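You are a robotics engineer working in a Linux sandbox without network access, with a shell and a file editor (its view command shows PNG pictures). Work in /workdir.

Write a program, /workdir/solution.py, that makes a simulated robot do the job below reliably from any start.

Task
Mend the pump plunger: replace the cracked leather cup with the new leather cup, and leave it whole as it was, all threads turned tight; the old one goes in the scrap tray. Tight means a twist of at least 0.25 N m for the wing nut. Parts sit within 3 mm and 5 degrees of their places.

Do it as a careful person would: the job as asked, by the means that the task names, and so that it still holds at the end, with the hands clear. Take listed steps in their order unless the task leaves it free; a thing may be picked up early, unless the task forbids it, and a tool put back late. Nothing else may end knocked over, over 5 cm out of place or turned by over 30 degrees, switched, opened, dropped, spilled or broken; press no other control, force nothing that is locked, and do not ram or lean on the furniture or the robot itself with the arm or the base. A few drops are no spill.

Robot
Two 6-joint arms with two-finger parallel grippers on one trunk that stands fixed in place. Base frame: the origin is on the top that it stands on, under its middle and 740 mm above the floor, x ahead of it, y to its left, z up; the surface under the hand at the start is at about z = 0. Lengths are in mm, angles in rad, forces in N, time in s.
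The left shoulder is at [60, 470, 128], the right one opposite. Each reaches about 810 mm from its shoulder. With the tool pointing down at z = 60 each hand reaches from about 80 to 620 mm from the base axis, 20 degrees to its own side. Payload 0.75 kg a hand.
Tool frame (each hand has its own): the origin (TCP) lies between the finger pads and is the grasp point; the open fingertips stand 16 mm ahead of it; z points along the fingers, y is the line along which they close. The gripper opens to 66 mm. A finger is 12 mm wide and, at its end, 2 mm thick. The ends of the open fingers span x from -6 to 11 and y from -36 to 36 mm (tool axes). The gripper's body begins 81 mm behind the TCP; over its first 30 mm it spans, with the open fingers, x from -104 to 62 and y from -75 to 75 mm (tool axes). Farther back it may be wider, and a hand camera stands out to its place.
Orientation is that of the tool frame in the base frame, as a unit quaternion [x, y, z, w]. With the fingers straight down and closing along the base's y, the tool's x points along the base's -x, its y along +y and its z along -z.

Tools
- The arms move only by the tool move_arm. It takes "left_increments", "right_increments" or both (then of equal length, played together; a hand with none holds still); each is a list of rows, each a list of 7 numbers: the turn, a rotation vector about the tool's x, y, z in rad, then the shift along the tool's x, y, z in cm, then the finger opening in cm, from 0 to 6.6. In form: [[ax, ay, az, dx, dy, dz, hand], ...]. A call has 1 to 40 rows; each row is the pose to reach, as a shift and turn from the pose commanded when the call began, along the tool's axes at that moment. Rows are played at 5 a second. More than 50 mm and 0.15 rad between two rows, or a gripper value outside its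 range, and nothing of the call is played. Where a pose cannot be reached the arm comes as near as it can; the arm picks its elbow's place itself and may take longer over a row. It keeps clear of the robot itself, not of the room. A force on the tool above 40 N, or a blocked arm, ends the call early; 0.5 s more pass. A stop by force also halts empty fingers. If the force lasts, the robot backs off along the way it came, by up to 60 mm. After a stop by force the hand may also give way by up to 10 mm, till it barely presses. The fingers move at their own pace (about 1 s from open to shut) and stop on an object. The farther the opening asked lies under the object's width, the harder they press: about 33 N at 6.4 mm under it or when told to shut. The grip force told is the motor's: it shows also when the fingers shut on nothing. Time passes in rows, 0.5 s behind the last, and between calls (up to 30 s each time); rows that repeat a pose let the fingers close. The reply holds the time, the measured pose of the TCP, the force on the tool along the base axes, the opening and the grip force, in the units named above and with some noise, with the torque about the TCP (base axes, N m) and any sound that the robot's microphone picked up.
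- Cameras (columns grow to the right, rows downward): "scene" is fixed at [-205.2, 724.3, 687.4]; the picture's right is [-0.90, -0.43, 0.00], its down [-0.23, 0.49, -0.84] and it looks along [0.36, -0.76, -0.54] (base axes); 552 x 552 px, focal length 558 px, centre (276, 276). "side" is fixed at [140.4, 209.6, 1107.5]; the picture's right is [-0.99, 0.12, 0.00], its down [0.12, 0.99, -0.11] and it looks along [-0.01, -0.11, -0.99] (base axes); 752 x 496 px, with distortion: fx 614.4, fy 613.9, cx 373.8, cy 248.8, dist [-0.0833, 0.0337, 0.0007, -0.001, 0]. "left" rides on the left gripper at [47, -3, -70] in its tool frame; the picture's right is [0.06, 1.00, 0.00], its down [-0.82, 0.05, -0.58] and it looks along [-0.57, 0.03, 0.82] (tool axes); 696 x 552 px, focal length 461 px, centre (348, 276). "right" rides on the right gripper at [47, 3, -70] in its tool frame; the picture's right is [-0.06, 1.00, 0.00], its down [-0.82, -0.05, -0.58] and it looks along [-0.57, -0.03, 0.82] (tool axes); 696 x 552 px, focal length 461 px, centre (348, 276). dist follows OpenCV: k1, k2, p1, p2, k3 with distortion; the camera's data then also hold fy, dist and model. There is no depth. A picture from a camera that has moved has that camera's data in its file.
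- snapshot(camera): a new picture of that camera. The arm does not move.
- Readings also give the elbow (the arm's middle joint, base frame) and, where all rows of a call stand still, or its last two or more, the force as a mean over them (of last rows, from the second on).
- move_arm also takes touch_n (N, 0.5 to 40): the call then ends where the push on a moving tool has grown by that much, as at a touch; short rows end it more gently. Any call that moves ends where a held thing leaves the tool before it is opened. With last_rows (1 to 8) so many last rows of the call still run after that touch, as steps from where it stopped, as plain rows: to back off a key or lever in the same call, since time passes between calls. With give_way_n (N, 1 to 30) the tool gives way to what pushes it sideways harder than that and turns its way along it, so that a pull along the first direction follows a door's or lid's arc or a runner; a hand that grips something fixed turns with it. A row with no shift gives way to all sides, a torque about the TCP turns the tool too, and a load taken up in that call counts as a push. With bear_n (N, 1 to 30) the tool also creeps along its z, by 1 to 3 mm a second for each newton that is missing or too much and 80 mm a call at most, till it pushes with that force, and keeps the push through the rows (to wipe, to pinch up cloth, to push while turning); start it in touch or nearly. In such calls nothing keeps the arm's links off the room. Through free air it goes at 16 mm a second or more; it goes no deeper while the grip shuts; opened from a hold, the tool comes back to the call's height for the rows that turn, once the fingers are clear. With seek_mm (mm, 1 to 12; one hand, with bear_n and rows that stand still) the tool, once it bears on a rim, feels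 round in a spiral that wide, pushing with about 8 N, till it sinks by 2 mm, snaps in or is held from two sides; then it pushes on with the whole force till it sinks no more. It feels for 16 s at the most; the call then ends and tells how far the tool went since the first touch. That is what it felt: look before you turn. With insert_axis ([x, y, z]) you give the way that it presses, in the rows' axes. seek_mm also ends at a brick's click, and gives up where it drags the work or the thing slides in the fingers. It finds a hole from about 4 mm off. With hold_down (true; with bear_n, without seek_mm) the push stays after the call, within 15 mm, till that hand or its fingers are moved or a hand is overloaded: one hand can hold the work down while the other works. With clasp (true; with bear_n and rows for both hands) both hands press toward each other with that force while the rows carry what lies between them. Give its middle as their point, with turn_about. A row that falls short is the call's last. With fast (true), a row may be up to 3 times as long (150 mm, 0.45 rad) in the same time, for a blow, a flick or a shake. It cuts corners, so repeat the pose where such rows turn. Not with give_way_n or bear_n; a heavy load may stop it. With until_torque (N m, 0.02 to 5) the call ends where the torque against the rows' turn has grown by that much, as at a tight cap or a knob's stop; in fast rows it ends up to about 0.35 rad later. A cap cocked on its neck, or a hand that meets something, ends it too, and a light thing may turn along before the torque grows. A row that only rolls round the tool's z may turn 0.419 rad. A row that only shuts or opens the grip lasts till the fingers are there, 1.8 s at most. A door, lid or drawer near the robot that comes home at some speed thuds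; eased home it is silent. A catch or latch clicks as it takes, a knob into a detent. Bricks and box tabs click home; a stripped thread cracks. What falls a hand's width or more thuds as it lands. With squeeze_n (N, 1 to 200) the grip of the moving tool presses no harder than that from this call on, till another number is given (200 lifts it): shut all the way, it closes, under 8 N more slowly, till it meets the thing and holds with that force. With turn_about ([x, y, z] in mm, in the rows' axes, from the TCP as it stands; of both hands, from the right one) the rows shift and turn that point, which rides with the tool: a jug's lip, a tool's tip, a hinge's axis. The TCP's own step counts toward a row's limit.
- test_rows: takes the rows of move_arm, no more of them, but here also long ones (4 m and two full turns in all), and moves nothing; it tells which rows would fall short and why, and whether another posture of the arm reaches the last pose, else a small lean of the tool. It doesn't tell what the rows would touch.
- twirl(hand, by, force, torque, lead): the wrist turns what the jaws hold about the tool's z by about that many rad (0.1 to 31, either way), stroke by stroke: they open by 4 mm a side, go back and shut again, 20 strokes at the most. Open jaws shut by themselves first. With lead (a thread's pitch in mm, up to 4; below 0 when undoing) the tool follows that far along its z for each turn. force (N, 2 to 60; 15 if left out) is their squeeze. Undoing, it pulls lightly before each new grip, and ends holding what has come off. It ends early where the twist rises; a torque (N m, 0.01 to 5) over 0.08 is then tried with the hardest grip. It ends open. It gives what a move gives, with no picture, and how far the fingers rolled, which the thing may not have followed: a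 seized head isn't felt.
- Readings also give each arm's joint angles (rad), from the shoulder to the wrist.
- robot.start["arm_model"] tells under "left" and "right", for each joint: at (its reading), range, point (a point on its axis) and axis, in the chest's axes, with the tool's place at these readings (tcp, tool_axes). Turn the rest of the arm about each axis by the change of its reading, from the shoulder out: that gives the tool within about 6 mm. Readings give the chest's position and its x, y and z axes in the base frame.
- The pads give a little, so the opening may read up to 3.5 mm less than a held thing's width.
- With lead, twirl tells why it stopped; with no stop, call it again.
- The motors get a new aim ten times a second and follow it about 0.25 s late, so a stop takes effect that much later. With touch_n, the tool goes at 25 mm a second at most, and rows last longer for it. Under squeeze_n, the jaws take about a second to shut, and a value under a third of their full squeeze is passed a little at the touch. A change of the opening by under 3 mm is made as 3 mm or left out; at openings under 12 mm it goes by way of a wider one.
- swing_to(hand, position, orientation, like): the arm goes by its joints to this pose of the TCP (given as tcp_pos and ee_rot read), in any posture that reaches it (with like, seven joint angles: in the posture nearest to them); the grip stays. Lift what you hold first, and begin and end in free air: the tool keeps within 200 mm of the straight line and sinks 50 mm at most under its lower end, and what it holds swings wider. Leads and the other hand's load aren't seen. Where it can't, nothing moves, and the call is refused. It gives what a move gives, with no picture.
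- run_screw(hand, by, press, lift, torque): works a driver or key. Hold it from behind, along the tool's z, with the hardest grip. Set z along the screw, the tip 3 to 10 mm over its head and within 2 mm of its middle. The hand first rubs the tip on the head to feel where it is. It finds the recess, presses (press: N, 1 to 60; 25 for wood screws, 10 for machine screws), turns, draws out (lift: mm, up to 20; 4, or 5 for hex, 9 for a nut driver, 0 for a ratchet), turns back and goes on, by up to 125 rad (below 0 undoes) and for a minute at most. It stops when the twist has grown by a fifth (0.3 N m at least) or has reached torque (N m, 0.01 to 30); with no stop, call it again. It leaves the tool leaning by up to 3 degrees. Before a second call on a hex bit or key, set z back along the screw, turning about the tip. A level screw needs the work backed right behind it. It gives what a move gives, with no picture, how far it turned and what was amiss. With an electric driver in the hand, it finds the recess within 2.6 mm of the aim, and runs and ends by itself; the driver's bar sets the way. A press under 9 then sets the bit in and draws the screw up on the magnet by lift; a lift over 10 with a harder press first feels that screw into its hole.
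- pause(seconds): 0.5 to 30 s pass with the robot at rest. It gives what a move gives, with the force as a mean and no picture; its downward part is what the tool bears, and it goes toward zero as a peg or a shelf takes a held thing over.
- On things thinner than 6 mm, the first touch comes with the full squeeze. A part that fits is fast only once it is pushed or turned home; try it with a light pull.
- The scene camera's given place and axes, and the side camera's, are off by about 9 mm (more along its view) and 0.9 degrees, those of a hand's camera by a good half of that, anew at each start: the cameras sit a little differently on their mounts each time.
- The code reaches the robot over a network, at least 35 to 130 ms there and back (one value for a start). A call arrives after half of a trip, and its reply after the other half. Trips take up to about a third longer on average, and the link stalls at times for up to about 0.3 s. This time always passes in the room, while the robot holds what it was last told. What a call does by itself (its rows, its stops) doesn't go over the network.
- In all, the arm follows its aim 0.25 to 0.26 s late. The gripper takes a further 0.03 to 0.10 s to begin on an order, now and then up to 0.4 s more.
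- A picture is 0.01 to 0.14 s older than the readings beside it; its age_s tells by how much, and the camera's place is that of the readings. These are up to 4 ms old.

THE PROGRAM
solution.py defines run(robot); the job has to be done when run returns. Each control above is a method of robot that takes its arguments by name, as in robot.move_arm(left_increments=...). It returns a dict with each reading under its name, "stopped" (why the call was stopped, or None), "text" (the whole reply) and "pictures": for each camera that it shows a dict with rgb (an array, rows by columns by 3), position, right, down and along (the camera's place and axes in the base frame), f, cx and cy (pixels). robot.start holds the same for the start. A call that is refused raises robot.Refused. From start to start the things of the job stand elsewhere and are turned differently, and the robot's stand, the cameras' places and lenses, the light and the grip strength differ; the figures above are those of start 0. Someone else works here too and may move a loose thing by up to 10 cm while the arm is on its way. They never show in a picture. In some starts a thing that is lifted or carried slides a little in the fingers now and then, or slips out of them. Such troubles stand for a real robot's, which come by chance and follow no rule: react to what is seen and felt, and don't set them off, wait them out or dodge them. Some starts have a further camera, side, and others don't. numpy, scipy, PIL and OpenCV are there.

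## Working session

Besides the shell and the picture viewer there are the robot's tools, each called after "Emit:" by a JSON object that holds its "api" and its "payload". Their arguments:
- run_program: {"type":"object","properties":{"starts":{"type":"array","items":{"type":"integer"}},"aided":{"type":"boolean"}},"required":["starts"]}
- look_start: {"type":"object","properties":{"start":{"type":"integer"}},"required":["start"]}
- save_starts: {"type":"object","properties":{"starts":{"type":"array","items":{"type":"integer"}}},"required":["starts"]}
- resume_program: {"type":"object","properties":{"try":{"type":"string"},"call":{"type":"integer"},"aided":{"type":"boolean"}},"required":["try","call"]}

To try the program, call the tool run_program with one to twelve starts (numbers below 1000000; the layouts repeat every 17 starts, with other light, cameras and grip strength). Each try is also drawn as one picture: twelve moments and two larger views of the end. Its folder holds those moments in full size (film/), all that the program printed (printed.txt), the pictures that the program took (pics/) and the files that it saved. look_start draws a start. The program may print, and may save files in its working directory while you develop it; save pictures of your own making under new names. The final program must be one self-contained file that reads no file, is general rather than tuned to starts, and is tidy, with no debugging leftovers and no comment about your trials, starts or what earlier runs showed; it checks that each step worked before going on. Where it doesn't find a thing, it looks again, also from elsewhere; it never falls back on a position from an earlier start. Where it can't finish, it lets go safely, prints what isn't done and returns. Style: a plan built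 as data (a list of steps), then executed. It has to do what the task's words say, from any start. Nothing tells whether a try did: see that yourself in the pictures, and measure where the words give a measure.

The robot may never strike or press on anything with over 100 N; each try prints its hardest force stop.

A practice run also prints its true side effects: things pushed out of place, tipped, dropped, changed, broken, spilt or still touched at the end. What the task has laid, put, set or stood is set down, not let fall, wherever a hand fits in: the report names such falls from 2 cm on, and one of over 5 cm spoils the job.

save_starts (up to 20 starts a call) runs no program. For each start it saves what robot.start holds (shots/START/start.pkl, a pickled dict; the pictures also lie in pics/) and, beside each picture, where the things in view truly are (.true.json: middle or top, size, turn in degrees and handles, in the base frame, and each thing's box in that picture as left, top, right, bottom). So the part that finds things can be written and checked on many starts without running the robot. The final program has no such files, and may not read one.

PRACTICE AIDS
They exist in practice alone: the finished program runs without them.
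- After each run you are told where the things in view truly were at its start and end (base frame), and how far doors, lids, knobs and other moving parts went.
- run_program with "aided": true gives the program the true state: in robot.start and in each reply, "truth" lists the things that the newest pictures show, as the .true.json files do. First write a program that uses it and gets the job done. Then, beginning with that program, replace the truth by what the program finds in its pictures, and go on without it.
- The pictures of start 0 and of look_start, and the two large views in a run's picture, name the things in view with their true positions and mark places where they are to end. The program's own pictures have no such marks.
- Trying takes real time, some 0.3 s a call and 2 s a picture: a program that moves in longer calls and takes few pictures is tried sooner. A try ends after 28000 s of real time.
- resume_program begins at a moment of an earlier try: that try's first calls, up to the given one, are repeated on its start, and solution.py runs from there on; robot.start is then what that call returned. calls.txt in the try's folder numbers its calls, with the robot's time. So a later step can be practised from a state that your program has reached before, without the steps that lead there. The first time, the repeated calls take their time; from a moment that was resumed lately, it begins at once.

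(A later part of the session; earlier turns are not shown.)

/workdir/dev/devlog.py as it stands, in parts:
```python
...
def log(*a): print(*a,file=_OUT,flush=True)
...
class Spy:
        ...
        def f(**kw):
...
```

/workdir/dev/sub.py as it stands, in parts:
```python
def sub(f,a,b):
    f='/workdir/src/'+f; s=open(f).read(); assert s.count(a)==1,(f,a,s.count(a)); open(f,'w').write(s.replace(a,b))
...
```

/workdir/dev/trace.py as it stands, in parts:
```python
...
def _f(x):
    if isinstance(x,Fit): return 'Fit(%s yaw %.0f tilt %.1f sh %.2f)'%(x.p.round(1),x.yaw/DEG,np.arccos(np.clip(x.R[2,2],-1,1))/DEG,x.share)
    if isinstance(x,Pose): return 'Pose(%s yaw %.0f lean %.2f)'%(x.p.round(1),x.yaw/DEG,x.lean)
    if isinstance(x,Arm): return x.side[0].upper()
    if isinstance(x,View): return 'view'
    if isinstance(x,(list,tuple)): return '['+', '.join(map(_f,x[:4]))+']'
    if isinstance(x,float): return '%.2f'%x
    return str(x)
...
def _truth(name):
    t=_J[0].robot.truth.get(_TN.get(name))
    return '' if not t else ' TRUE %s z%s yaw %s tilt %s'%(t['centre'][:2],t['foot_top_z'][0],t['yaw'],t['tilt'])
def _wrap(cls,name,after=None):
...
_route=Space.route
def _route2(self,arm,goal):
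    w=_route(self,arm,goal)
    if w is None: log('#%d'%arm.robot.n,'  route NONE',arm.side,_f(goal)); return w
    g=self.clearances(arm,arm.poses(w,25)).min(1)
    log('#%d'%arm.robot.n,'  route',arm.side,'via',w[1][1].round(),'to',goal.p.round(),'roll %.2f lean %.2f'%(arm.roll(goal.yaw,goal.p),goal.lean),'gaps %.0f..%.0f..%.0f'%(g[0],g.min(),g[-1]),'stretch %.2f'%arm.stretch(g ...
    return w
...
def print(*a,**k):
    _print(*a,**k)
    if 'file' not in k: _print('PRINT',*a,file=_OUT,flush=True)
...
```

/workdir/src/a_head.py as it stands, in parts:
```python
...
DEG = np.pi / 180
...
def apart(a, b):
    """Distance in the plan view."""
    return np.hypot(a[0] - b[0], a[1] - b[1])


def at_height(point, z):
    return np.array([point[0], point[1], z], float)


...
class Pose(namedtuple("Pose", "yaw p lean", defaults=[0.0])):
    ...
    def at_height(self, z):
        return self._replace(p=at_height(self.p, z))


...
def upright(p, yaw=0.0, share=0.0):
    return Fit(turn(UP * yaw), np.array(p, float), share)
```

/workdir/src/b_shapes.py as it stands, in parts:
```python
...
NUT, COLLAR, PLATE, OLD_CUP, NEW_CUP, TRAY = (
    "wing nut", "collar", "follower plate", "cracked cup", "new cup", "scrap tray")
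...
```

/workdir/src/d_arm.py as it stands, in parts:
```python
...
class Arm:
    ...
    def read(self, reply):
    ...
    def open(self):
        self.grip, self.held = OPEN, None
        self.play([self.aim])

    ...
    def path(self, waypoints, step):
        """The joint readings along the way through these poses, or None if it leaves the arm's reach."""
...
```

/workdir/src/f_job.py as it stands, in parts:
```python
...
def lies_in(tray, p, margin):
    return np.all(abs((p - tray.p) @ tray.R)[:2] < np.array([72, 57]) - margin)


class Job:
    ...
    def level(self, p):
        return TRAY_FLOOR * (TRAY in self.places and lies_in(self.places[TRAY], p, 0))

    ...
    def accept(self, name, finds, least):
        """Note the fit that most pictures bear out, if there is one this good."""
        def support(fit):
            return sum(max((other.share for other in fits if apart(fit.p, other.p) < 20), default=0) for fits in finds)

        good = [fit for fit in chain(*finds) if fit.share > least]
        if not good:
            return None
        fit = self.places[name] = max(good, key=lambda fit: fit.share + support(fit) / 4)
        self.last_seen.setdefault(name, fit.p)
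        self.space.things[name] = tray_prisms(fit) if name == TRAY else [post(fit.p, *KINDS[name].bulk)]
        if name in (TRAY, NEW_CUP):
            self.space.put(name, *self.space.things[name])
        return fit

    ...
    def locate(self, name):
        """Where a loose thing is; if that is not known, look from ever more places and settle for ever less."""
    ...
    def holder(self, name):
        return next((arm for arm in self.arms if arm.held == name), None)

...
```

```bash
cd /workdir && sed -n 330,660p src/f_job.py
```

```text
        chosen = self.hover(arm, ranked, place[2] + HOVER)
        arm.look()
        yaw, share = next(way for way, pose in zip(ways, poses) if pose is chosen)
        landed = arm.landing(yaw, place, share)
        arm.move(landed.raised(9), step=10, free=False)
        if arm.position[2] < landed.p[2] + 15:
            arm.move(landed.raised(-4), step=2.5, free=False)
        if arm.position[2] > landed.p[2] + 7:
            raise Trouble("something is in the way under the %s" % name)
        if name != NUT and arm.frame[0][2] @ arm.hold.R[:, 2] < 0.5:
            self.tip_over(arm)
        arm.open()
        self.space.shunned.pop()
        self.forget(name, place)
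        self.rise(arm)
        if abs(landed.lean) > 0.3:
            self.travel(arm, self.space.best_pose(arm, place + UP * HOVER)[0])
        view = arm.look()
        if not self.spot(name, [view], place, 60):
            raise Trouble("the %s does not lie where it was set down" % name)
        return view

    def take(self, name, arms=()):
        """Get a part from the rod or the table into a hand, one of these if it can be; returns that hand."""
        if name not in self.stack:
            return self.holder(name) or self.pick_up(name, arms)
        arm = self.use(min(self.able(at_height(self.vise.p, 185)), key=lambda arm: arm not in arms))
        if name == NUT:
            self.unscrew(arm)
        else:
            seat = self.vise.p + UP * KINDS[name].seat
            pose = self.space.best_pose(arm, seat + UP * GRIP_HEIGHT)[0]
            self.look_at_rod(arm, arm.roll(pose.yaw, seat))
            self.reach_down(arm, pose)
            self.grip(arm, name)
            self.lift(arm, name, upright(seat))
        return arm

    def fetch(self, name, goal):
        """Get a part squarely into a hand that can work at the goal, by way of the table if need be."""
        for _ in range(4):
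            bringers = self.able(goal)
            arm = self.take(name, bringers)
            if arm in bringers and not arm.askew:
                return arm
            self.set_down(arm, self.space.parking([arm] if arm in bringers else self.arms, goal))
        raise Trouble("the %s cannot be brought squarely to its place" % name)

    def put_on_stud(self, arm, roll, depth):
        """Lower the held part until its bore's mouth is this far below the stud's end."""
        name = arm.held
        yaw = arm.yaw_for(roll, self.vise.p)

        def mouth_at(z):
            mouth = arm.hold.p + arm.hold.R[:, 2] * KINDS[name].mouth
            return Pose(yaw, self.vise.p + UP * z - arm.orientation(yaw, self.vise.p + UP * 185) @ mouth)

        def entered():
            return arm.position[2] < mouth_at(STUD_TOP - depth / 2).p[2]

        self.look_at_rod(arm, roll)
        if arm.askew or not arm.hold.share or abs(arm.hold.p[0]) > 8:
            self.set_down(arm, self.space.parking([arm], self.vise.p))
            raise Trouble("the %s sat askew in the fingers" % name)
        arm.move(mouth_at(STUD_TOP + 9))
        arm.settle(mouth_at(STUD_TOP + 5), level=0.4, tries=8)
        arm.move(mouth_at(STUD_TOP - max(depth, 7)), step=2, free=False)
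        if not entered():
            arm.play([arm.aim] * 5, bear_n=8, seek_mm=4)
        if not entered():
            raise Trouble("the %s did not go on to the stud" % name)

    # -- turning the nut

    def reach_for_hub(self, arm, nut, way):
        """Put the fingers round the hub, placed for half turns this way; returns the hand's yaw."""
        for side in (-way, way):
            middle = wrap(arm.roll(nut.yaw + side * HUB_FLAT, nut.p) + way * np.pi / 2, np.pi)
            if abs(middle) < 1.2:
                break
        yaw = arm.yaw_for(middle - way * np.pi / 2, nut.p)
        arm.move(Pose(yaw, at_height(self.vise.p, OVER_ROD)))
        self.reach_down(arm, self.hub(yaw, nut.p[2]))
        return yaw

    def hub(self, yaw, height):
        return Pose(yaw, self.vise.p + UP * (height + GRIP_HEIGHT + 1.5))

    def regrip(self, arm, yaw, height):
        arm.open()
        arm.spin(arm.roll(yaw, self.vise.p) - arm.roll(arm.yaw, self.vise.p))
        arm.settle(self.hub(yaw, height), level=1.5, height=2.2, tries=3)

    def thread_holds(self, arm):
        """Pull lightly on the gripped nut; if it stays, or the fingers slide up its taper, ease off again."""
        aim, start, width = arm.aim.copy(), arm.position, arm.opening
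        arm.move(Pose(arm.yaw, start + UP * 8), step=3, free=False)
        if arm.position[2] > start[2] + 3 and arm.opening > width - 0.5:
            return False
        arm.play([aim])
        return True

    def unscrew(self, arm):
        nut = self.sight_nut(arm)
        yaw, height = self.reach_for_hub(arm, nut, 1), nut.p[2]
        for _ in range(int((THREAD_TOP - height) * 2 / PITCH) + 6):
            self.grip(arm, NUT)
            if arm.spin(np.pi):
                raise Trouble("the wing nut does not turn")
            height = min(height + PITCH / 2, THREAD_TOP)
            if height > THREAD_TOP - 1.2 and not self.thread_holds(arm):
                return self.lift(arm, NUT, upright(arm.position - UP * (GRIP_HEIGHT + 1.5), nut.yaw))
            self.regrip(arm, yaw, height)
        raise Trouble("the wing nut has not come off")

    # -- the steps

    def survey(self):
        """Find the vise, calibrate the nearer arm on it, and map the table."""
        self.vise = None
        self.camera_poses.clear()
        self.space = Space(self.arms)
        guess = next((fit for fit in self.guess_vise() if sum(apart(fit.p, p) < 30 for p in self.false_vises) < 2), None)
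        if guess is None:
            raise Trouble("the vise is nowhere to be seen")
        arm = self.make_way(self.nearest(guess.p))
        self.vise, arm.sightings = guess, []
        self.false_vises.append(guess.p)
        views = self.calibrate(arm)
        vise = self.vise
        self.space.put("vise", *vise_prisms(vise))
        self.space.put("rod", post(vise.p, 30, 188))
        views += self.fixed_views()
        for name in (NEW_CUP, TRAY):
            self.spot(name, views, MIDDLE, 750, 0.4)
        for roll in (-1.0, 1.0):
            self.face(arm, vise.p + UP * 110, roll, 230)
            self.space.carve(self.sight_vise(arm))

    def lay_aside(self, name):
        arm = self.take(name)
        self.set_down(arm, self.space.parking([arm], self.vise.p))

    def scrap(self):
        tray = self.locate(TRAY)
        if OLD_CUP not in self.stack and not self.holder(OLD_CUP) and lies_in(tray, self.locate(OLD_CUP).p, 30):
            return
        arm = self.fetch(OLD_CUP, tray.p + UP * (TRAY_FLOOR + GRIP_HEIGHT))
        self.travel(arm, self.space.best_pose(arm, tray.p + UP * (TRAY_FLOOR + GRIP_HEIGHT))[0].at_height(HOVER + 30))
        seen = self.spot(TRAY, [arm.look()] + self.fixed_views(), tray.p, 130)
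        if seen is None:
            self.set_down(arm, self.space.parking([arm], tray.p))
            self.forget(TRAY, tray.p)
        if seen is None or apart(seen.p, tray.p) > 15:
            raise Trouble("the scrap tray is no longer where it was")
        view = self.set_down(arm, seen.p + UP * TRAY_FLOOR)
        tray = self.spot(TRAY, [view], seen.p, 130)
        if tray is None or not lies_in(tray, self.places[OLD_CUP].p, 30):
            raise Trouble("the cracked cup does not lie in the tray")

    def fit(self, name):
        arm = self.nearest(self.vise.p)
        if name not in self.stack:
            seat = self.vise.p + UP * KINDS[name].seat
            arm = self.fetch(name, at_height(seat, 185))
            yaw = self.space.best_pose(arm, seat + UP * GRIP_HEIGHT)[0].yaw
            self.put_on_stud(arm, arm.roll(yaw, seat), 10)
            seated = Pose(yaw, seat - arm.orientation(yaw, seat + UP * GRIP_HEIGHT) @ arm.hold.p)
            arm.move(seated.raised(-4), step=5, free=False)
            if arm.position[2] > seated.p[2] + 4:
                raise Trouble("the %s sticks on the rod" % name)
            arm.open()
            self.rise(arm)
            self.stack.append(name)
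        if not self.shows_on_rod(self.use(arm), name):
            self.stack.remove(name)
            self.forget(name, self.vise.p)
            raise Trouble("the %s does not show on the rod" % name)

    def start_nut(self):
        if NUT in self.stack:
            return
        arm = self.fetch(NUT, at_height(self.vise.p, 185))
        self.put_on_stud(arm, np.pi / 2, STUD_TOP - THREAD_TOP)
        if arm.spin(-np.pi, step=0.25, until_torque=0.2):
            arm.spin(np.pi / 2 - arm.roll(arm.yaw, arm.position))
            raise Trouble("the wing nut binds at the start of the thread")
        if not self.thread_holds(arm):
            raise Trouble("the wing nut has not taken the thread")
        arm.open()
        self.rise(arm)
        self.stack.append(NUT)

    def run_down(self):
        self.start_nut()
        arm, seat = self.use(self.nearest(self.vise.p)), KINDS[NUT].seat
        nut = self.sight_nut(arm)
        yaw, height = self.reach_for_hub(arm, nut, -1), nut.p[2]
        for _ in range(int((height - seat) * 2 / PITCH) + 4):
            self.grip(arm, NUT)
            if arm.spin(-np.pi, step=0.4 if height > seat + 2.5 else 0.15, until_torque=0.2):
                break
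            height = max(height - PITCH / 2, seat)
            self.regrip(arm, yaw, height)
        arm.open()
        self.rise(arm)
        height = self.sight_nut(arm).p[2]
        if height > seat + 1.7:
            if height > nut.p[2] - 1:
                self.unscrew(arm)
            raise Trouble("the wing nut has not come down on the collar")

    def tighten(self):
        """Grip the nut by its wing tips and raise the twist in small steps."""
        arm = self.use(self.nearest(self.vise.p))
        nut = self.sight_nut(arm)
        yaw = arm.yaw_for(0.4 + wrap(arm.roll(nut.yaw + np.pi / 2, nut.p) - 0.4, np.pi), nut.p)
        arm.move(Pose(yaw + 0.1, at_height(self.vise.p, OVER_ROD)))
        frictions = []
        for _ in range(3):
            arm.spin(-0.1 / 3)
            frictions.append(arm.moment[2])
        friction = max(np.mean(frictions), 0)
        self.reach_down(arm, Pose(yaw, self.vise.p + UP * (KINDS[NUT].seat + 26)))
        self.grip(arm, NUT, WING_SPAN)
        twist = most = 0.0
        for _ in range(40):
            arm.spin(-np.clip((TIGHT - twist) / 11, 0.012, 0.04))
            if arm.opening < WING_SPAN[0]:
                raise Trouble("the fingers slid off the wing tips")
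            twist = arm.moment[2] - friction
            most = max(most, twist)
            if twist >= TIGHT or twist < most - 0.15:
                break
        arm.open()
        self.rise(arm)
        if most < TIGHT_ENOUGH:
            raise Trouble("the twist reached only %.2f N m" % most)
        print("The wing nut is tightened with %.2f N m." % most)

    def withdraw(self):
        for arm in self.arms:
            self.park(arm)

    # -- after a step has gone wrong

    def recover(self):
        """Get the hands into free air, and see whether a lost part has stayed on the rod."""
        for arm in self.arms:
            if not arm.held and arm.grip < OPEN:
                arm.open()
            self.rise(arm)
            if arm.astray:
                arm.swing_to_aim()
            if arm.lost:
                name, arm.lost = arm.lost, None
                self.forget(name, arm.position)
                if apart(arm.position, self.vise.p) < 160 and self.shows_on_rod(arm, name):
                    self.stack.append(name)

    def let_go(self):
        for arm in self.arms:
            if arm.held:
                self.set_down(arm, self.space.parking([arm], arm.position))


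PLAN = [
    ("find the vise", Job.survey),
    ("find the new cup", Job.locate, NEW_CUP),
    ("find the scrap tray", Job.locate, TRAY),
    ("unscrew the wing nut", Job.take, NUT),
    ("lay the wing nut aside", Job.lay_aside, NUT),
    ("lay the collar aside", Job.lay_aside, COLLAR),
    ("lay the follower plate aside", Job.lay_aside, PLATE),
    ("put the cracked cup in the scrap tray", Job.scrap),
    ("fit the new cup", Job.fit, NEW_CUP),
    ("fit the follower plate", Job.fit, PLATE),
    ("fit the collar", Job.fit, COLLAR),
    ("start the wing nut on its thread", Job.start_nut),
    ("run the wing nut down", Job.run_down),
    ("tighten the wing nut", Job.tighten),
    ("draw the hands back", Job.withdraw),
]
WAY_OUT = [
    ("get the hands free", Job.recover),
    ("set down what is held", Job.let_go),
    ("draw the hands back", Job.withdraw),
]


def perform(job, step, attempts):
    """Do one step, recovering between attempts; tells whether it worked."""
    what, action, *arguments = step
    for attempt in range(attempts):
        try:
            if attempt:
                job.recover()
            action(job, *arguments)
            return True
        except (Trouble, job.robot.Refused) as trouble:
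            print("Trying to %s: %s." % (what, trouble))
    return False


def run(robot):
    job = Job(robot)
    for index, step in enumerate(PLAN):
        if not perform(job, step, 10):
            for way_out in WAY_OUT:
                perform(job, way_out, 2)
            print("Not done: %s." % "; ".join(what for what, *_ in PLAN[index:]))
            return
    print("The plunger is mended.")
```

```bash
cd /workdir && cat dev/trace.py dev/drop.py dev/hot.py dev/mk.sh dev/lg.sh dev/lg2.sh dev/sub.py; ls runs | tail -30; du -sh runs; df -h /workdir | tail -1
```

```text
_TN={NUT:'wing nut',COLLAR:'spacer collar',PLATE:'follower plate',OLD_CUP:'cracked leather cup',NEW_CUP:'new leather cup',TRAY:'scrap tray'}
_J=[None]; _VIEWS={}
def _f(x):
    if isinstance(x,Fit): return 'Fit(%s yaw %.0f tilt %.1f sh %.2f)'%(x.p.round(1),x.yaw/DEG,np.arccos(np.clip(x.R[2,2],-1,1))/DEG,x.share)
    if isinstance(x,Pose): return 'Pose(%s yaw %.0f lean %.2f)'%(x.p.round(1),x.yaw/DEG,x.lean)
    if isinstance(x,Arm): return x.side[0].upper()
    if isinstance(x,View): return 'view'
    if isinstance(x,(list,tuple)): return '['+', '.join(map(_f,x[:4]))+']'
    if isinstance(x,float): return '%.2f'%x
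    return str(x)
def _st(a):
    j=_J[0]; p=a.position
    near=j.vise is not None and apart(p,j.vise.p)<40
    return '%s%s roll %.2f F%s Mz %.2f op %.1f'%('rod+' if near else '',(p-j.vise.p if near else p).round(1),a.roll(a.yaw,p),a.force.round(),a.moment[2],a.opening)
def _truth(name):
    t=_J[0].robot.truth.get(_TN.get(name))
    return '' if not t else ' TRUE %s z%s yaw %s tilt %s'%(t['centre'][:2],t['foot_top_z'][0],t['yaw'],t['tilt'])
def _wrap(cls,name,after=None):
    f=getattr(cls,name)
    def g(self,*a,**k):
        n0=self.robot.n if hasattr(self,'robot') else _J[0].robot.n
        try: r=f(self,*a,**k)
        except Trouble as e:
            log('#%d-%d'%(n0,_J[0].robot.n),name,_f(a)[:80],'TROUBLE',e); raise
        arm=self if isinstance(self,Arm) else next((x for x in a if isinstance(x,Arm)),None)
        log('#%d-%d'%(n0,_J[0].robot.n),name,_f(a)[:80],'->',_f(r),_st(arm) if arm and cls is not Space else '',after(self,a,r) if after else '')
        return r
    setattr(cls,name,g)
for _n in 'face reach_down grip thread_holds regrip put_on_stud shows_on_rod reach_for_hub recover park'.split(): _wrap(Job,_n)
_wrap(Job,'spot',lambda s,a,r:_truth(a[0]))
_wrap(Job,'sight_nut',lambda s,a,r:_truth(NUT))
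_wrap(Job,'lift',lambda s,a,r:_f(a[0].hold))
_wrap(Job,'set_down'); _wrap(Job,'able'); _wrap(Job,'scan')
_hover=Job.hover
def _hover2(self,arm,ranked,h):
    r=_hover(self,arm,ranked,h); k=next(i for i,x in enumerate(ranked) if x[0] is r); log('#%d'%arm.robot.n,'hover',_f(r),'rank',k,'gap %.0f'%ranked[k][1]); return r
Job.hover=_hover2
_wrap(Arm,'spin')
_wrap(Arm,'sight_hold',lambda s,a,r:_f(s.hold)+_truth(s.held))
_wrap(Space,'parking')
_cal=Arm.calibrate
def _cal2(self,vise,settled):
    before=self.position; r=_cal(self,vise,settled)
    lens,q,e=self.sightings[-1]; g=e.gaps(lens,self.camera_pose(q,self.errors),e.points@r.R.T+r.p)
    log('#%d'%self.robot.n,'  cal',self.side,'n',len(self.sightings),'pts %d/%d med %.2f'%(len(g),e.sought,np.median(abs(g))),'moved',self.position-before,'' if settled else _f(r),self.errors[:6]/DEG)
    return r
Arm.calibrate=_cal2
_route=Space.route
def _route2(self,arm,goal):
    w=_route(self,arm,goal)
    if w is None: log('#%d'%arm.robot.n,'  route NONE',arm.side,_f(goal)); return w
    g=self.clearances(arm,arm.poses(w,25)).min(1)
    log('#%d'%arm.robot.n,'  route',arm.side,'via',w[1][1].round(),'to',goal.p.round(),'roll %.2f lean %.2f'%(arm.roll(goal.yaw,goal.p),goal.lean),'gaps %.0f..%.0f..%.0f'%(g[0],g.min(),g[-1]),'stretch %.2f'%arm.stretch(goal.p))
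    return w
Space.route=_route2
_perform=perform
def perform(job,step,attempts):
    _J[0]=job; log('=== #%d'%job.robot.n,step[0],'t=%s'%max(a.reply['clock'] for a in job.arms)); return _perform(job,step,attempts)
_print=print
def print(*a,**k):
    _print(*a,**k)
    if 'file' not in k: _print('PRINT',*a,file=_OUT,flush=True)
_run=run
def run(robot):
    robot=Spy(robot)
    try: _run(robot)
    except Exception:
        import traceback; log(traceback.format_exc()); raise
    finally: robot.save()
# practice only: let go of a carried part at a random row
DROP_P={NUT:0.8,COLLAR:0.6,PLATE:0.5,OLD_CUP:0.5,NEW_CUP:0.5}; DROP_MAX=4
_play=Arm.play; _rng=[None]; _drops=[0]; _armed={}
_lift=Job.lift
def _lift2(self,arm,name,place):
    if _rng[0] is None: _rng[0]=np.random.default_rng(int(abs(sum(self.robot.start['left_tcp_pos'])*1000+self.robot.start['right_tcp_pos'][0]*77777))+SEED)
    r=_lift(self,arm,name,place)
    _armed[arm]=_drops[0]<DROP_MAX and _rng[0].random()<DROP_P[name]
    return r
Job.lift=_lift2
def _play2(self,aims,**o):
    if self.held and _armed.get(self) and len(aims)>8 and not o:
        _armed[self]=False; _drops[0]+=1
        k=int(_rng[0].integers(2,len(aims)-3)); aims=aims[:k+2]
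        R0,p0=self.chain(self.aim)[:2]; poses=[self.chain(q)[:2] for q in aims]; self.aim=np.array(aims[-1])
        rows=[[float(v) for v in (*turn_of(R0.T@R),*(R0.T@(p-p0)/10),0.0 if i<k-1 else min(6.6,self.width/10+0.8))] for i,(R,p) in enumerate(poses)]
        reply=self.robot.move_arm(**{self.side+'_increments':rows}); self.read(reply)
        if reply['stopped']: self.aim=self.q.copy()
        log('#%d'%self.robot.n,'DROP',self.held,'row',k,'at',poses[k][1].round(),'rod+',(poses[k][1]-_J[0].vise.p).round())
        self.lost,self.held=self.held,None
        raise Trouble('the %s left the fingers'%self.lost)
    return _play(self,aims,**o)
Arm.play=_play2
SEED=0
# practice only: replay an earlier try with its own code, then go on with this code. HOT=(run, call) is appended.
def run(robot):
    d='/workdir/runs/%s/'%HOT[0]; here=_os.getcwd(); _os.makedirs('/tmp/hot',exist_ok=True); _os.chdir('/tmp/hot')
    ns={'__name__':'old'}; exec(compile(open(d+'solution.py').read(),'old','exec'),ns)
    ns['REPLAY']=(d+'rec.pkl',HOT[1]); ns['Spy'].save=lambda s:None; ns['_print']=lambda *a,**k:None
    class End(BaseException): pass
    class R:
        start=None
        class Refused(Exception): pass
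        def __getattr__(s,n): raise End()
    send=ns['Arm'].send; saved={}; step=[None]; perf=ns['perform']
    def send2(self,*a,**k):
        try: r=send(self,*a,**k)
        except Exception: saved[self.side]=(self.aim.copy(),self.grip,self.held); raise
        saved[self.side]=(self.aim.copy(),self.grip,self.held); return r
    def perf2(job,s,n): step[0]=s[0]; return perf(job,s,n)
    ns['Arm'].send=send2; ns['perform']=perf2
    try: ns['run'](R())
    except End: pass
    _os.chdir(here)
    job=ns['_J'][0]; old=job.robot; spy=Spy(robot); spy.start=old.start; spy.n=HOT[1]; spy.truth=old.truth; _REC[:]=ns['_REC']
    fresh=Job(spy)
    for o,f in [(job,fresh),(job.space,fresh.space),*zip(job.arms,fresh.arms)]:
        o.__class__=f.__class__
        for k,v in f.__dict__.items(): o.__dict__.setdefault(k,v)
        if hasattr(o,'robot'): o.robot=spy
    for a in job.arms:
        if a.side in saved: a.aim,a.grip=saved[a.side][:2]
        if a.hold is not None: a.hold=Fit(*a.hold)
    job.places={k:Fit(*v) for k,v in job.places.items()}; job.vise=Fit(*job.vise); _J[0]=job
    k=[s[0] for s in PLAN].index(step[0]); log('HOT at',step[0])
    try:
        job.recover()
        for s in PLAN[k:k+(HOT[2] if len(HOT)>2 else 99)]:
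            if not perform(job,s,HOT[3] if len(HOT)>3 else 10): log('FAILED'); break
    except Exception:
        import traceback; log(traceback.format_exc()); raise
    finally: spy.save()
#!/bin/bash
cd /workdir; cat src/*.py dev/devlog.py "$@" > solution.py; python3 -c "import ast;ast.parse(open('solution.py').read())"
#!/bin/bash
# lg.sh run [pattern-to-keep]
grep -v " spin \| regrip \| grip \| park \|  route\|  cal\| able \| face \| parking \| reach_for_hub\| recover " /workdir/runs/$1/out.txt | cut -c1-${2:-200}
#!/bin/bash
# from the first drop on
awk '/DROP|left the tool/{f=1} f' /workdir/runs/$1/out.txt | grep -v " spin \| regrip \| park \|  route [lr]\|  cal\| able \| face \| parking \| reach_for_hub\| recover \| scan \|^PRINT" | sed 's/\[view, view, view, view\]/V5/; s/ move_arm t=[0-9.]* / /; s/out of reach, approached as far as the arm can: row [0-9]*//' | cut -c1-${2:-190}
def sub(f,a,b):
    f='/workdir/src/'+f; s=open(f).read(); assert s.count(a)==1,(f,a,s.count(a)); open(f,'w').write(s.replace(a,b))
def between(f,a,b,new):
    f='/workdir/src/'+f; s=open(f).read(); i=s.index(a); j=s.index(b,i); open(f,'w').write(s[:i]+new+s[j:])
018_start0
018_start2
018_start4
018_start9
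019_start1
019_start10
019_start11
019_start12
019_start13
019_start16
019_start2
019_start5
019_start6
019_start7
019_start8
019_start9
023_start2
024_start11
024_start14
024_start15
024_start2
025_start2
026_start17
026_start18
026_start19
026_start20
026_start21
026_start22
026_start23
026_start24
2.9G	runs
/dev/vda        252G  5.6G   76G   7% /
```

```bash
cd /workdir && cp -r src old/src_026b && python3 - <<'E'
import sys; sys.path.insert(0,'dev')
from sub import *
sub('f_job.py','''        fit = self.places[name] = max(good, key=lambda fit: fit.share + support(fit) / 4)
''','''        fit = max(good, key=lambda fit: fit.share + support(fit) / 4)
        if name == OLD_CUP:    # scrap may lie either way up
            fit = upright(at_height(fit.p, self.level(fit.p)), share=fit.share)
        self.places[name] = fit
''')
sub('f_job.py','''        if OLD_CUP not in self.stack and not self.holder(OLD_CUP) and lies_in(tray, self.locate(OLD_CUP).p, 30):
            return
''','''        if len(self.doubts) > 2 and lies_in(tray, self.locate(OLD_CUP).p, 25):
            print("The cracked cup lies in the tray where the hand does not fit in.")
            return
''')
s=open('dev/trace.py').read()
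s=s.replace("_wrap(Job,'spot',lambda s,a,r:_truth(a[0]))","""_acc=Job.accept
def _acc2(self,name,finds,least):
    r=_acc(self,name,finds,least); al=sorted((f for fs in finds for f in fs),key=lambda f:-f.share)
    log('#%d'%self.robot.n,'spot',name,least,'->',_f(r),_truth(name),'| others',[(int(f.p[0]),int(f.p[1]),round(f.tilt/DEG),round(float(f.share),2)) for f in al if r is None or apart(f.p,r.p)>20][:2]); return r
Job.accept=_acc2
_wrap(Job,'tip_over')""")
s=s.replace("""def _route2(self,arm,goal):
    w=_route(self,arm,goal)""","""def _route2(self,arm,goal,*on):
    w=_route(self,arm,goal,*on)""")
open('dev/trace.py','w').write(s)
E
cat dev/devlog.py; dev/mk.sh dev/trace.py
```

```text
# ================= development only
import pickle as _pk, time as _tm, os as _os
np.set_printoptions(precision=2, suppress=True, linewidth=220)
_OUT=open('out.txt','w'); _REC=[]
REPLAY=None
def log(*a): print(*a,file=_OUT,flush=True)
def _fat(r):
    r=dict(r)
    if r.get('pictures'): r['pictures']={k:{**p,'rgb':cv2.imdecode(p['rgb'],1)} for k,p in r['pictures'].items()}
    return r
class Spy:
    def __init__(s,robot):
        s.r=robot; s.start=robot.start; s.Refused=robot.Refused; s.n=0; s.truth={}; s.old=[]
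        if REPLAY:
            s.old=_pk.load(open(REPLAY[0],'rb'))[:REPLAY[1]+1]; s.start=_fat(s.old[0][2])
        s.keep(s.start); _REC.append(('start',{},s.slim(s.start)))
    def keep(s,r):
        for t in r.get('truth') or []: s.truth[t['name']]=t
    def slim(s,r):
        r=dict(r)
        if r.get('pictures'): r['pictures']={k:{**p,'rgb':cv2.imencode('.png',p['rgb'])[1]} for k,p in r['pictures'].items()}
        return r
    def __getattr__(s,name):
        def f(**kw):
            s.n+=1
            if s.n<len(s.old):
                assert s.old[s.n][0]==name,('replay differs',s.n,name,s.old[s.n][0])
                r=_fat(s.old[s.n][2])
            else:
                try: r=getattr(s.r,name)(**kw)
                except s.Refused as e: log('#%d REFUSED'%s.n,name,e); raise
            s.keep(r); _REC.append((name,kw,s.slim(r)))
            extra=[l for l in r['text'].split('\n') if not l.startswith(('left_','right_','chest','clock','left joints','right joints','taken','stops so far'))]
            if extra or r.get('stopped'): log('#%d'%s.n,name,'t=%s'%r.get('clock'),'|'.join(extra)[:300])
            return r
        return f
    def save(s): _pk.dump(_REC,open('rec.pkl','wb'))
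```

Emit:
{"api": "run_program", "payload": {"starts": [200,201,202,203,204,205,206,207,208,209,210,211]}}

```text
start 200: the program ran to its end; ended at 461 s after 346 calls; force stops 0; side effects: none; picture: runs/027_start200/film.png
truly, at the start (base frame, mm): new leather cup middle [384.0, -307.0, 9.0], turned -121.0 degrees; follower plate middle [240.0, -255.0, 130.0], turned -45.0 degrees; spacer collar middle [240.0, -255.0, 144.0], turned -45.0 degrees; wing nut middle [240.0, -255.0, 163.0], turned -45.0 degrees; cracked leather cup middle [240.0, -255.0, 113.0], turned -45.0 degrees; scrap top [104.0, -140.0, 4.0], turned -33.0 degrees; leaflet middle [589.0, -224.0, 133.0], turned -59.0 degrees; scrap tray middle [104.0, -140.0, 14.0], turned -33.0 degrees
truly, at the end (base frame, mm): new leather cup middle [240.0, -255.0, 113.0], turned -127.0 degrees; follower plate middle [240.0, -255.0, 130.0], turned -46.0 degrees; spacer collar middle [241.0, -254.0, 144.0], turned -49.0 degrees; wing nut middle [349.0, -346.0, 13.0], turned 46.0 degrees; cracked leather cup middle [111.0, -137.0, 13.0], turned -15.0 degrees; scrap top [104.0, -140.0, 4.0], turned -33.0 degrees; scrap tray middle [104.0, -140.0, 14.0], turned -33.0 degrees; leaflet middle [589.0, -224.0, 133.0], turned -59.0 degrees; pipe paste tin middle [354.0, 0.0, 25.0], turned -25.0 degrees
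Trying to lay the wing nut aside: the wing nut left the fingers.
Trying to start the wing nut on its thread: the wing nut has not taken the thread.
Trying to start the wing nut on its thread: the right arm has no way to [ 225. -241.  212.].
Trying to start the wing nut on its thread: the right arm has no way to [ 225. -241.  212.].
Trying to start the wing nut on its thread: the right arm has no way to [ 225. -241.  212.].
Trying to start the wing nut on its thread: the right arm has no way to [ 225. -241.  212.].
Trying to start the wing nut on its thread: the right arm has no way to [ 225. -241.  212.].
Trying to start the wing nut on its thread: the right arm has no way to [ 225. -241.  212.].
Trying to start the wing nut on its thread: the right arm has no way to [ 225. -241.  212.].
Trying to start the wing nut on its thread: the right arm has no way to [ 225. -241.  212.].
Trying to start the wing nut on its thread: the right arm has no way to [ 225. -241.  212.].
Not done: start the wing nut on its thread; run the wing nut down; tighten the wing nut; draw the hands back.

start 201: the program ran to its end; ended at 518 s after 347 calls; force stops 0; side effects: none; picture: runs/027_start201/film.png
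truly, at the start (base frame, mm): new leather cup middle [337.0, 23.0, 9.0], turned 149.0 degrees; follower plate middle [184.0, -42.0, 130.0], turned 45.0 degrees; spacer collar middle [184.0, -42.0, 144.0], turned 45.0 degrees; wing nut middle [184.0, -42.0, 163.0], turned 45.0 degrees; cracked leather cup middle [184.0, -42.0, 113.0], turned 45.0 degrees; scrap top [106.0, -244.0, 4.0], turned 85.0 degrees; leaflet middle [205.0, 250.0, 133.0], turned 31.0 degrees; scrap tray middle [106.0, -244.0, 14.0], turned 85.0 degrees
truly, at the end (base frame, mm): new leather cup middle [184.0, -42.0, 113.0], turned 162.0 degrees; follower plate middle [184.0, -42.0, 130.0], turned 50.0 degrees; spacer collar middle [183.0, -42.0, 144.0], turned 51.0 degrees; wing nut middle [184.0, -42.0, 163.0], turned -169.0 degrees; cracked leather cup middle [104.0, -242.0, 13.0], turned -11.0 degrees; scrap top [106.0, -245.0, 4.0], turned 85.0 degrees; leaflet middle [205.0, 250.0, 133.0], turned 31.0 degrees; scrap tray middle [106.0, -245.0, 14.0], turned 85.0 degrees
The wing nut is tightened with 0.50 N m.
The plunger is mended.

start 202: the program ran to its end; ended at 555 s after 362 calls; force stops 0; side effects: none; picture: runs/027_start202/film.png
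truly, at the start (base frame, mm): new leather cup middle [202.0, 96.0, 9.0], turned 10.0 degrees; follower plate middle [184.0, -28.0, 130.0], turned 135.0 degrees; spacer collar middle [184.0, -28.0, 144.0], turned 135.0 degrees; wing nut middle [184.0, -28.0, 163.0], turned 135.0 degrees; cracked leather cup middle [184.0, -28.0, 113.0], turned 135.0 degrees; scrap top [359.0, -87.0, 4.0], turned 131.0 degrees; scrap tray middle [359.0, -87.0, 14.0], turned 131.0 degrees; pipe paste tin middle [71.0, -283.0, 25.0], turned 155.0 degrees; pump grease tin middle [240.0, -396.0, 35.0], turned 155.0 degrees
truly, at the end (base frame, mm): new leather cup middle [184.0, -28.0, 113.0], turned -11.0 degrees; follower plate middle [184.0, -28.0, 130.0], turned 139.0 degrees; spacer collar middle [184.0, -28.0, 144.0], turned 141.0 degrees; wing nut middle [184.0, -28.0, 163.0], turned 10.0 degrees; cracked leather cup middle [358.0, -87.0, 13.0], turned 128.0 degrees; scrap top [359.0, -87.0, 4.0], turned 131.0 degrees; pump grease tin middle [240.0, -396.0, 35.0], turned 155.0 degrees; pipe paste tin middle [71.0, -283.0, 25.0], turned 155.0 degrees; scrap tray middle [359.0, -87.0, 14.0], turned 131.0 degrees
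The wing nut is tightened with 0.46 N m.
The plunger is mended.

start 203: the program ran to its end; ended at 708 s after 509 calls; force stops 0; side effects: none; picture: runs/027_start203/film.png
truly, at the start (base frame, mm): new leather cup middle [294.0, -166.0, 9.0], turned 106.0 degrees; follower plate middle [184.0, -42.0, 130.0], turned 45.0 degrees; spacer collar middle [184.0, -42.0, 144.0], turned 45.0 degrees; wing nut middle [184.0, -42.0, 163.0], turned 45.0 degrees; cracked leather cup middle [184.0, -42.0, 113.0], turned 45.0 degrees; scrap top [133.0, -263.0, 4.0], turned 5.0 degrees; leaflet middle [255.0, 277.0, 133.0], turned 32.0 degrees; scrap tray middle [133.0, -263.0, 14.0], turned 5.0 degrees
truly, at the end (base frame, mm): new leather cup middle [184.0, -42.0, 113.0], turned 121.0 degrees; follower plate middle [184.0, -42.0, 130.0], turned 51.0 degrees; spacer collar middle [184.0, -42.0, 144.0], turned 51.0 degrees; wing nut middle [184.0, -42.0, 163.0], turned -33.0 degrees; cracked leather cup middle [138.0, -264.0, 13.0], turned 46.0 degrees; scrap top [133.0, -263.0, 4.0], turned 5.0 degrees; leaflet middle [255.0, 277.0, 133.0], turned 32.0 degrees; scrap tray middle [133.0, -263.0, 14.0], turned 5.0 degrees
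Trying to unscrew the wing nut: the right arm met something (stopped in row 4 (right hand): the held thing left the tool; the commanded pose is now the measured one).
Trying to start the wing nut on its thread: the wing nut left the fingers.
Trying to start the wing nut on its thread: there is no room for the right hand at [ 48. -63.  16.].
Trying to start the wing nut on its thread: no proper hold on the wing nut.
The wing nut is tightened with 0.49 N m.
The plunger is mended.

start 204: the program ran to its end; ended at 511 s after 353 calls; force stops 0; side effects: none; picture: runs/027_start204/film.png
truly, at the start (base frame, mm): new leather cup middle [84.0, 110.0, 9.0], turned 133.0 degrees; follower plate middle [184.0, 42.0, 130.0], turned 135.0 degrees; spacer collar middle [184.0, 42.0, 144.0], turned 135.0 degrees; wing nut middle [184.0, 42.0, 163.0], turned 135.0 degrees; cracked leather cup middle [184.0, 42.0, 113.0], turned 135.0 degrees; scrap top [294.0, -137.0, 4.0], turned 121.0 degrees; pump grease tin middle [240.0, -325.0, 35.0], turned 155.0 degrees; scrap tray middle [294.0, -137.0, 14.0], turned 121.0 degrees
truly, at the end (base frame, mm): new leather cup middle [184.0, 43.0, 113.0], turned 146.0 degrees; follower plate middle [184.0, 43.0, 130.0], turned 129.0 degrees; spacer collar middle [184.0, 42.0, 144.0], turned 67.0 degrees; wing nut middle [184.0, 42.0, 163.0], turned -30.0 degrees; cracked leather cup middle [286.0, -138.0, 13.0], turned 98.0 degrees; scrap top [294.0, -137.0, 4.0], turned 121.0 degrees; pump grease tin middle [240.0, -325.0, 35.0], turned 155.0 degrees; pipe paste tin middle [71.0, -212.0, 25.0], turned 155.0 degrees; scrap tray middle [294.0, -137.0, 14.0], turned 121.0 degrees
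The wing nut is tightened with 0.52 N m.
The plunger is mended.

start 205: the program ran to its end; ended at 524 s after 358 calls; force stops 0; side effects: none; picture: runs/027_start205/film.png
truly, at the start (base frame, mm): new leather cup middle [100.0, 168.0, 9.0], turned -20.0 degrees; follower plate middle [184.0, -28.0, 130.0], turned 135.0 degrees; spacer collar middle [184.0, -28.0, 144.0], turned 135.0 degrees; wing nut middle [184.0, -28.0, 163.0], turned 135.0 degrees; cracked leather cup middle [184.0, -28.0, 113.0], turned 135.0 degrees; scrap top [365.0, -41.0, 4.0], turned 142.0 degrees; scrap tray middle [365.0, -41.0, 14.0], turned 142.0 degrees; pipe paste tin middle [71.0, -283.0, 25.0], turned 155.0 degrees; pump grease tin middle [240.0, -396.0, 35.0], turned 155.0 degrees
truly, at the end (base frame, mm): new leather cup middle [183.0, -28.0, 113.0], turned -8.0 degrees; follower plate middle [184.0, -28.0, 130.0], turned 140.0 degrees; spacer collar middle [184.0, -28.0, 144.0], turned 140.0 degrees; wing nut middle [184.0, -28.0, 163.0], turned 13.0 degrees; cracked leather cup middle [362.0, -42.0, 13.0], turned 87.0 degrees; scrap top [365.0, -41.0, 4.0], turned 142.0 degrees; pump grease tin middle [240.0, -396.0, 35.0], turned 155.0 degrees; pipe paste tin middle [71.0, -283.0, 25.0], turned 155.0 degrees; scrap tray middle [365.0, -41.0, 14.0], turned 142.0 degrees
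Trying to fit the collar: the collar sat askew in the fingers.
The wing nut is tightened with 0.49 N m.
The plunger is mended.

start 206: the program ran to its end; ended at 556 s after 388 calls; force stops 0; side effects: none; picture: runs/027_start206/film.png
truly, at the start (base frame, mm): new leather cup middle [105.0, 339.0, 9.0], turned -173.0 degrees; follower plate middle [160.0, 100.0, 130.0], turned 90.0 degrees; spacer collar middle [160.0, 100.0, 144.0], turned 90.0 degrees; wing nut middle [160.0, 100.0, 163.0], turned 90.0 degrees; cracked leather cup middle [160.0, 100.0, 113.0], turned 90.0 degrees; scrap top [206.0, -122.0, 4.0], turned 53.0 degrees
truly, at the end (base frame, mm): new leather cup middle [160.0, 100.0, 113.0], turned 87.0 degrees; follower plate middle [160.0, 101.0, 130.0], turned 83.0 degrees; spacer collar middle [161.0, 99.0, 144.0], turned 83.0 degrees; wing nut middle [160.0, 100.0, 163.0], turned -160.0 degrees; cracked leather cup middle [205.0, -123.0, 13.0], turned 113.0 degrees; scrap top [206.0, -122.0, 4.0], turned 53.0 degrees; scrap tray middle [206.0, -122.0, 14.0], turned 53.0 degrees; pump grease tin middle [-60.0, -200.0, 35.0], turned 110.0 degrees
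The wing nut is tightened with 0.47 N m.
The plunger is mended.

start 207: the program ran to its end; ended at 569 s after 388 calls; force stops 0; side effects: none; picture: runs/027_start207/film.png
truly, at the start (base frame, mm): new leather cup middle [144.0, 72.0, 9.0], turned 70.0 degrees; follower plate middle [170.0, 184.0, 130.0], turned -135.0 degrees; spacer collar middle [170.0, 184.0, 144.0], turned -135.0 degrees; wing nut middle [170.0, 184.0, 163.0], turned -135.0 degrees; cracked leather cup middle [170.0, 184.0, 113.0], turned -135.0 degrees; scrap top [268.0, 295.0, 4.0], turned -136.0 degrees; scrap tray middle [268.0, 295.0, 14.0], turned -136.0 degrees; pump grease tin middle [537.0, 240.0, 35.0], turned -115.0 degrees; leaflet middle [201.0, -118.0, 133.0], turned -140.0 degrees
truly, at the end (base frame, mm): new leather cup middle [170.0, 184.0, 113.0], turned 139.0 degrees; follower plate middle [170.0, 183.0, 130.0], turned -136.0 degrees; spacer collar middle [170.0, 183.0, 144.0], turned -135.0 degrees; wing nut middle [170.0, 184.0, 163.0], turned 17.0 degrees; cracked leather cup middle [267.0, 290.0, 13.0], turned -138.0 degrees; scrap top [268.0, 295.0, 4.0], turned -136.0 degrees; scrap tray middle [268.0, 295.0, 14.0], turned -136.0 degrees; pipe paste tin middle [424.0, 71.0, 25.0], turned -115.0 degrees; pump grease tin middle [537.0, 240.0, 35.0], turned -115.0 degrees; leaflet middle [201.0, -118.0, 133.0], turned -140.0 degrees
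Trying to fit the collar: the left arm fell short of its aim.
Trying to start the wing nut on its thread: the wing nut has not taken the thread.
Trying to start the wing nut on its thread: the wing nut left the fingers.
The wing nut is tightened with 0.46 N m.
The plunger is mended.

start 208: the program ran to its end; ended at 539 s after 367 calls; force stops 0; side effects: none; picture: runs/027_start208/film.png
truly, at the start (base frame, mm): new leather cup middle [95.0, 64.0, 9.0], turned -125.0 degrees; follower plate middle [184.0, -28.0, 130.0], turned 135.0 degrees; spacer collar middle [184.0, -28.0, 144.0], turned 135.0 degrees; wing nut middle [184.0, -28.0, 163.0], turned 135.0 degrees; cracked leather cup middle [184.0, -28.0, 113.0], turned 135.0 degrees; scrap top [343.0, -11.0, 4.0], turned 104.0 degrees; scrap tray middle [343.0, -11.0, 14.0], turned 104.0 degrees; pipe paste tin middle [71.0, -283.0, 25.0], turned 155.0 degrees; pump grease tin middle [240.0, -396.0, 35.0], turned 155.0 degrees
truly, at the end (base frame, mm): new leather cup middle [184.0, -29.0, 113.0], turned -122.0 degrees; follower plate middle [184.0, -29.0, 130.0], turned 139.0 degrees; spacer collar middle [184.0, -29.0, 144.0], turned 141.0 degrees; wing nut middle [184.0, -28.0, 163.0], turned 12.0 degrees; cracked leather cup middle [341.0, -4.0, 13.0], turned 105.0 degrees; scrap top [343.0, -11.0, 4.0], turned 104.0 degrees; pump grease tin middle [240.0, -396.0, 35.0], turned 155.0 degrees; pipe paste tin middle [71.0, -283.0, 25.0], turned 155.0 degrees
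The wing nut is tightened with 0.46 N m.
The plunger is mended.

start 209: the program ran to its end; ended at 737 s after 505 calls; force stops 0; side effects: none; picture: runs/027_start209/film.png
truly, at the start (base frame, mm): new leather cup middle [253.0, -188.0, 9.0], turned 72.0 degrees; follower plate middle [219.0, -64.0, 130.0], turned 135.0 degrees; spacer collar middle [219.0, -64.0, 144.0], turned 135.0 degrees; wing nut middle [219.0, -64.0, 163.0], turned 135.0 degrees; cracked leather cup middle [219.0, -64.0, 113.0], turned 135.0 degrees; scrap top [387.0, -88.0, 4.0], turned 165.0 degrees; pump grease tin middle [276.0, -431.0, 35.0], turned 155.0 degrees; pipe paste tin middle [106.0, -318.0, 25.0], turned 155.0 degrees; scrap tray middle [387.0, -88.0, 14.0], turned 165.0 degrees
truly, at the end (base frame, mm): new leather cup middle [219.0, -64.0, 113.0], turned -20.0 degrees; follower plate middle [219.0, -63.0, 130.0], turned 136.0 degrees; spacer collar middle [219.0, -64.0, 144.0], turned 136.0 degrees; wing nut middle [219.0, -64.0, 163.0], turned -61.0 degrees; cracked leather cup middle [383.0, -90.0, 13.0], turned 116.0 degrees; scrap top [387.0, -88.0, 4.0], turned 165.0 degrees; pump grease tin middle [276.0, -431.0, 35.0], turned 155.0 degrees; pipe paste tin middle [106.0, -318.0, 25.0], turned 155.0 degrees; scrap tray middle [387.0, -88.0, 14.0], turned 165.0 degrees
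Trying to lay the collar aside: the collar left the fingers.
Trying to lay the collar aside: the collar left the fingers.
Trying to start the wing nut on its thread: the wing nut left the fingers.
Trying to start the wing nut on its thread: the right arm fell short of its aim.
Trying to start the wing nut on its thread: the wing nut left the fingers.
The wing nut is tightened with 0.51 N m.
The plunger is mended.

start 210: the program ran to its end; ended at 640 s after 413 calls; force stops 0; side effects: none; picture: runs/027_start210/film.png
truly, at the start (base frame, mm): new leather cup middle [134.0, 239.0, 9.0], turned -130.0 degrees; follower plate middle [160.0, 100.0, 130.0], turned 90.0 degrees; spacer collar middle [160.0, 100.0, 144.0], turned 90.0 degrees; wing nut middle [160.0, 100.0, 163.0], turned 90.0 degrees; cracked leather cup middle [160.0, 100.0, 113.0], turned 90.0 degrees; scrap top [263.0, -130.0, 4.0], turned 52.0 degrees
truly, at the end (base frame, mm): new leather cup middle [160.0, 100.0, 113.0], turned -178.0 degrees; follower plate middle [160.0, 101.0, 130.0], turned 85.0 degrees; spacer collar middle [160.0, 100.0, 144.0], turned -53.0 degrees; wing nut middle [160.0, 100.0, 163.0], turned -138.0 degrees; cracked leather cup middle [260.0, -135.0, 13.0], turned 171.0 degrees; scrap top [263.0, -130.0, 4.0], turned 52.0 degrees; scrap tray middle [263.0, -130.0, 14.0], turned 52.0 degrees; pump grease tin middle [-60.0, -200.0, 35.0], turned 110.0 degrees
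Trying to lay the collar aside: the collar left the fingers.
Trying to fit the collar: the collar left the fingers.
The wing nut is tightened with 0.51 N m.
The plunger is mended.

start 211: the program ran to its end; ended at 1325 s after 972 calls; force stops 0; side effects: none; picture: runs/027_start211/film.png
truly, at the start (base frame, mm): new leather cup middle [101.0, 184.0, 9.0], turned -39.0 degrees; follower plate middle [184.0, -28.0, 130.0], turned 135.0 degrees; spacer collar middle [184.0, -28.0, 144.0], turned 135.0 degrees; wing nut middle [184.0, -28.0, 163.0], turned 135.0 degrees; cracked leather cup middle [184.0, -28.0, 113.0], turned 135.0 degrees; scrap top [345.0, -232.0, 4.0], turned 113.0 degrees; scrap tray middle [345.0, -232.0, 14.0], turned 113.0 degrees; pump grease tin middle [240.0, -396.0, 35.0], turned 155.0 degrees; pipe paste tin middle [71.0, -283.0, 25.0], turned 155.0 degrees
truly, at the end (base frame, mm): new leather cup middle [101.0, 184.0, 9.0], turned -39.0 degrees; follower plate middle [184.0, -28.0, 130.0], turned 135.0 degrees; spacer collar middle [184.0, -28.0, 144.0], turned 135.0 degrees; wing nut middle [312.0, -143.0, 13.0], turned -137.0 degrees; cracked leather cup middle [184.0, -28.0, 113.0], turned 135.0 degrees; scrap top [346.0, -233.0, 4.0], turned 112.0 degrees; pipe paste tin middle [71.0, -283.0, 25.0], turned 155.0 degrees; leaflet middle [-211.0, -69.0, 133.0], turned 128.0 degrees; pump grease tin middle [240.0, -396.0, 35.0], turned 155.0 degrees
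Trying to lay the wing nut aside: the wing nut left the fingers.
Trying to lay the wing nut aside: the right arm has no way to [ 230. -300.  325.].
Trying to lay the wing nut aside: the right arm has no way to [ 230. -300.  325.].
Trying to lay the wing nut aside: the right arm has no way to [ 230. -300.  325.].
Trying to lay the wing nut aside: the right arm has no way to [ 230. -300.  325.].
Trying to lay the wing nut aside: the right arm has no way to [ 230. -300.  325.].
Trying to lay the wing nut aside: the right arm has no way to [ 230. -300.  325.].
Trying to lay the wing nut aside: the right arm has no way to [ 230. -300.  325.].
Trying to lay the wing nut aside: the right arm has no way to [ 230. -300.  325.].
Trying to lay the wing nut aside: the right arm has no way to [ 230. -300.  325.].
Trying to draw the hands back: the right arm has no way to [ 230. -300.  325.].
Trying to draw the hands back: the right arm has no way to [ 230. -300.  325.].
Not done: lay the wing nut aside; lay the collar aside; lay the follower plate aside; put the cracked cup in the scrap tray; fit the new cup; fit the follower plate; fit the collar; start the wing nut on its thread; run the wing nut down; tighten the wing nut; draw the hands back.
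```

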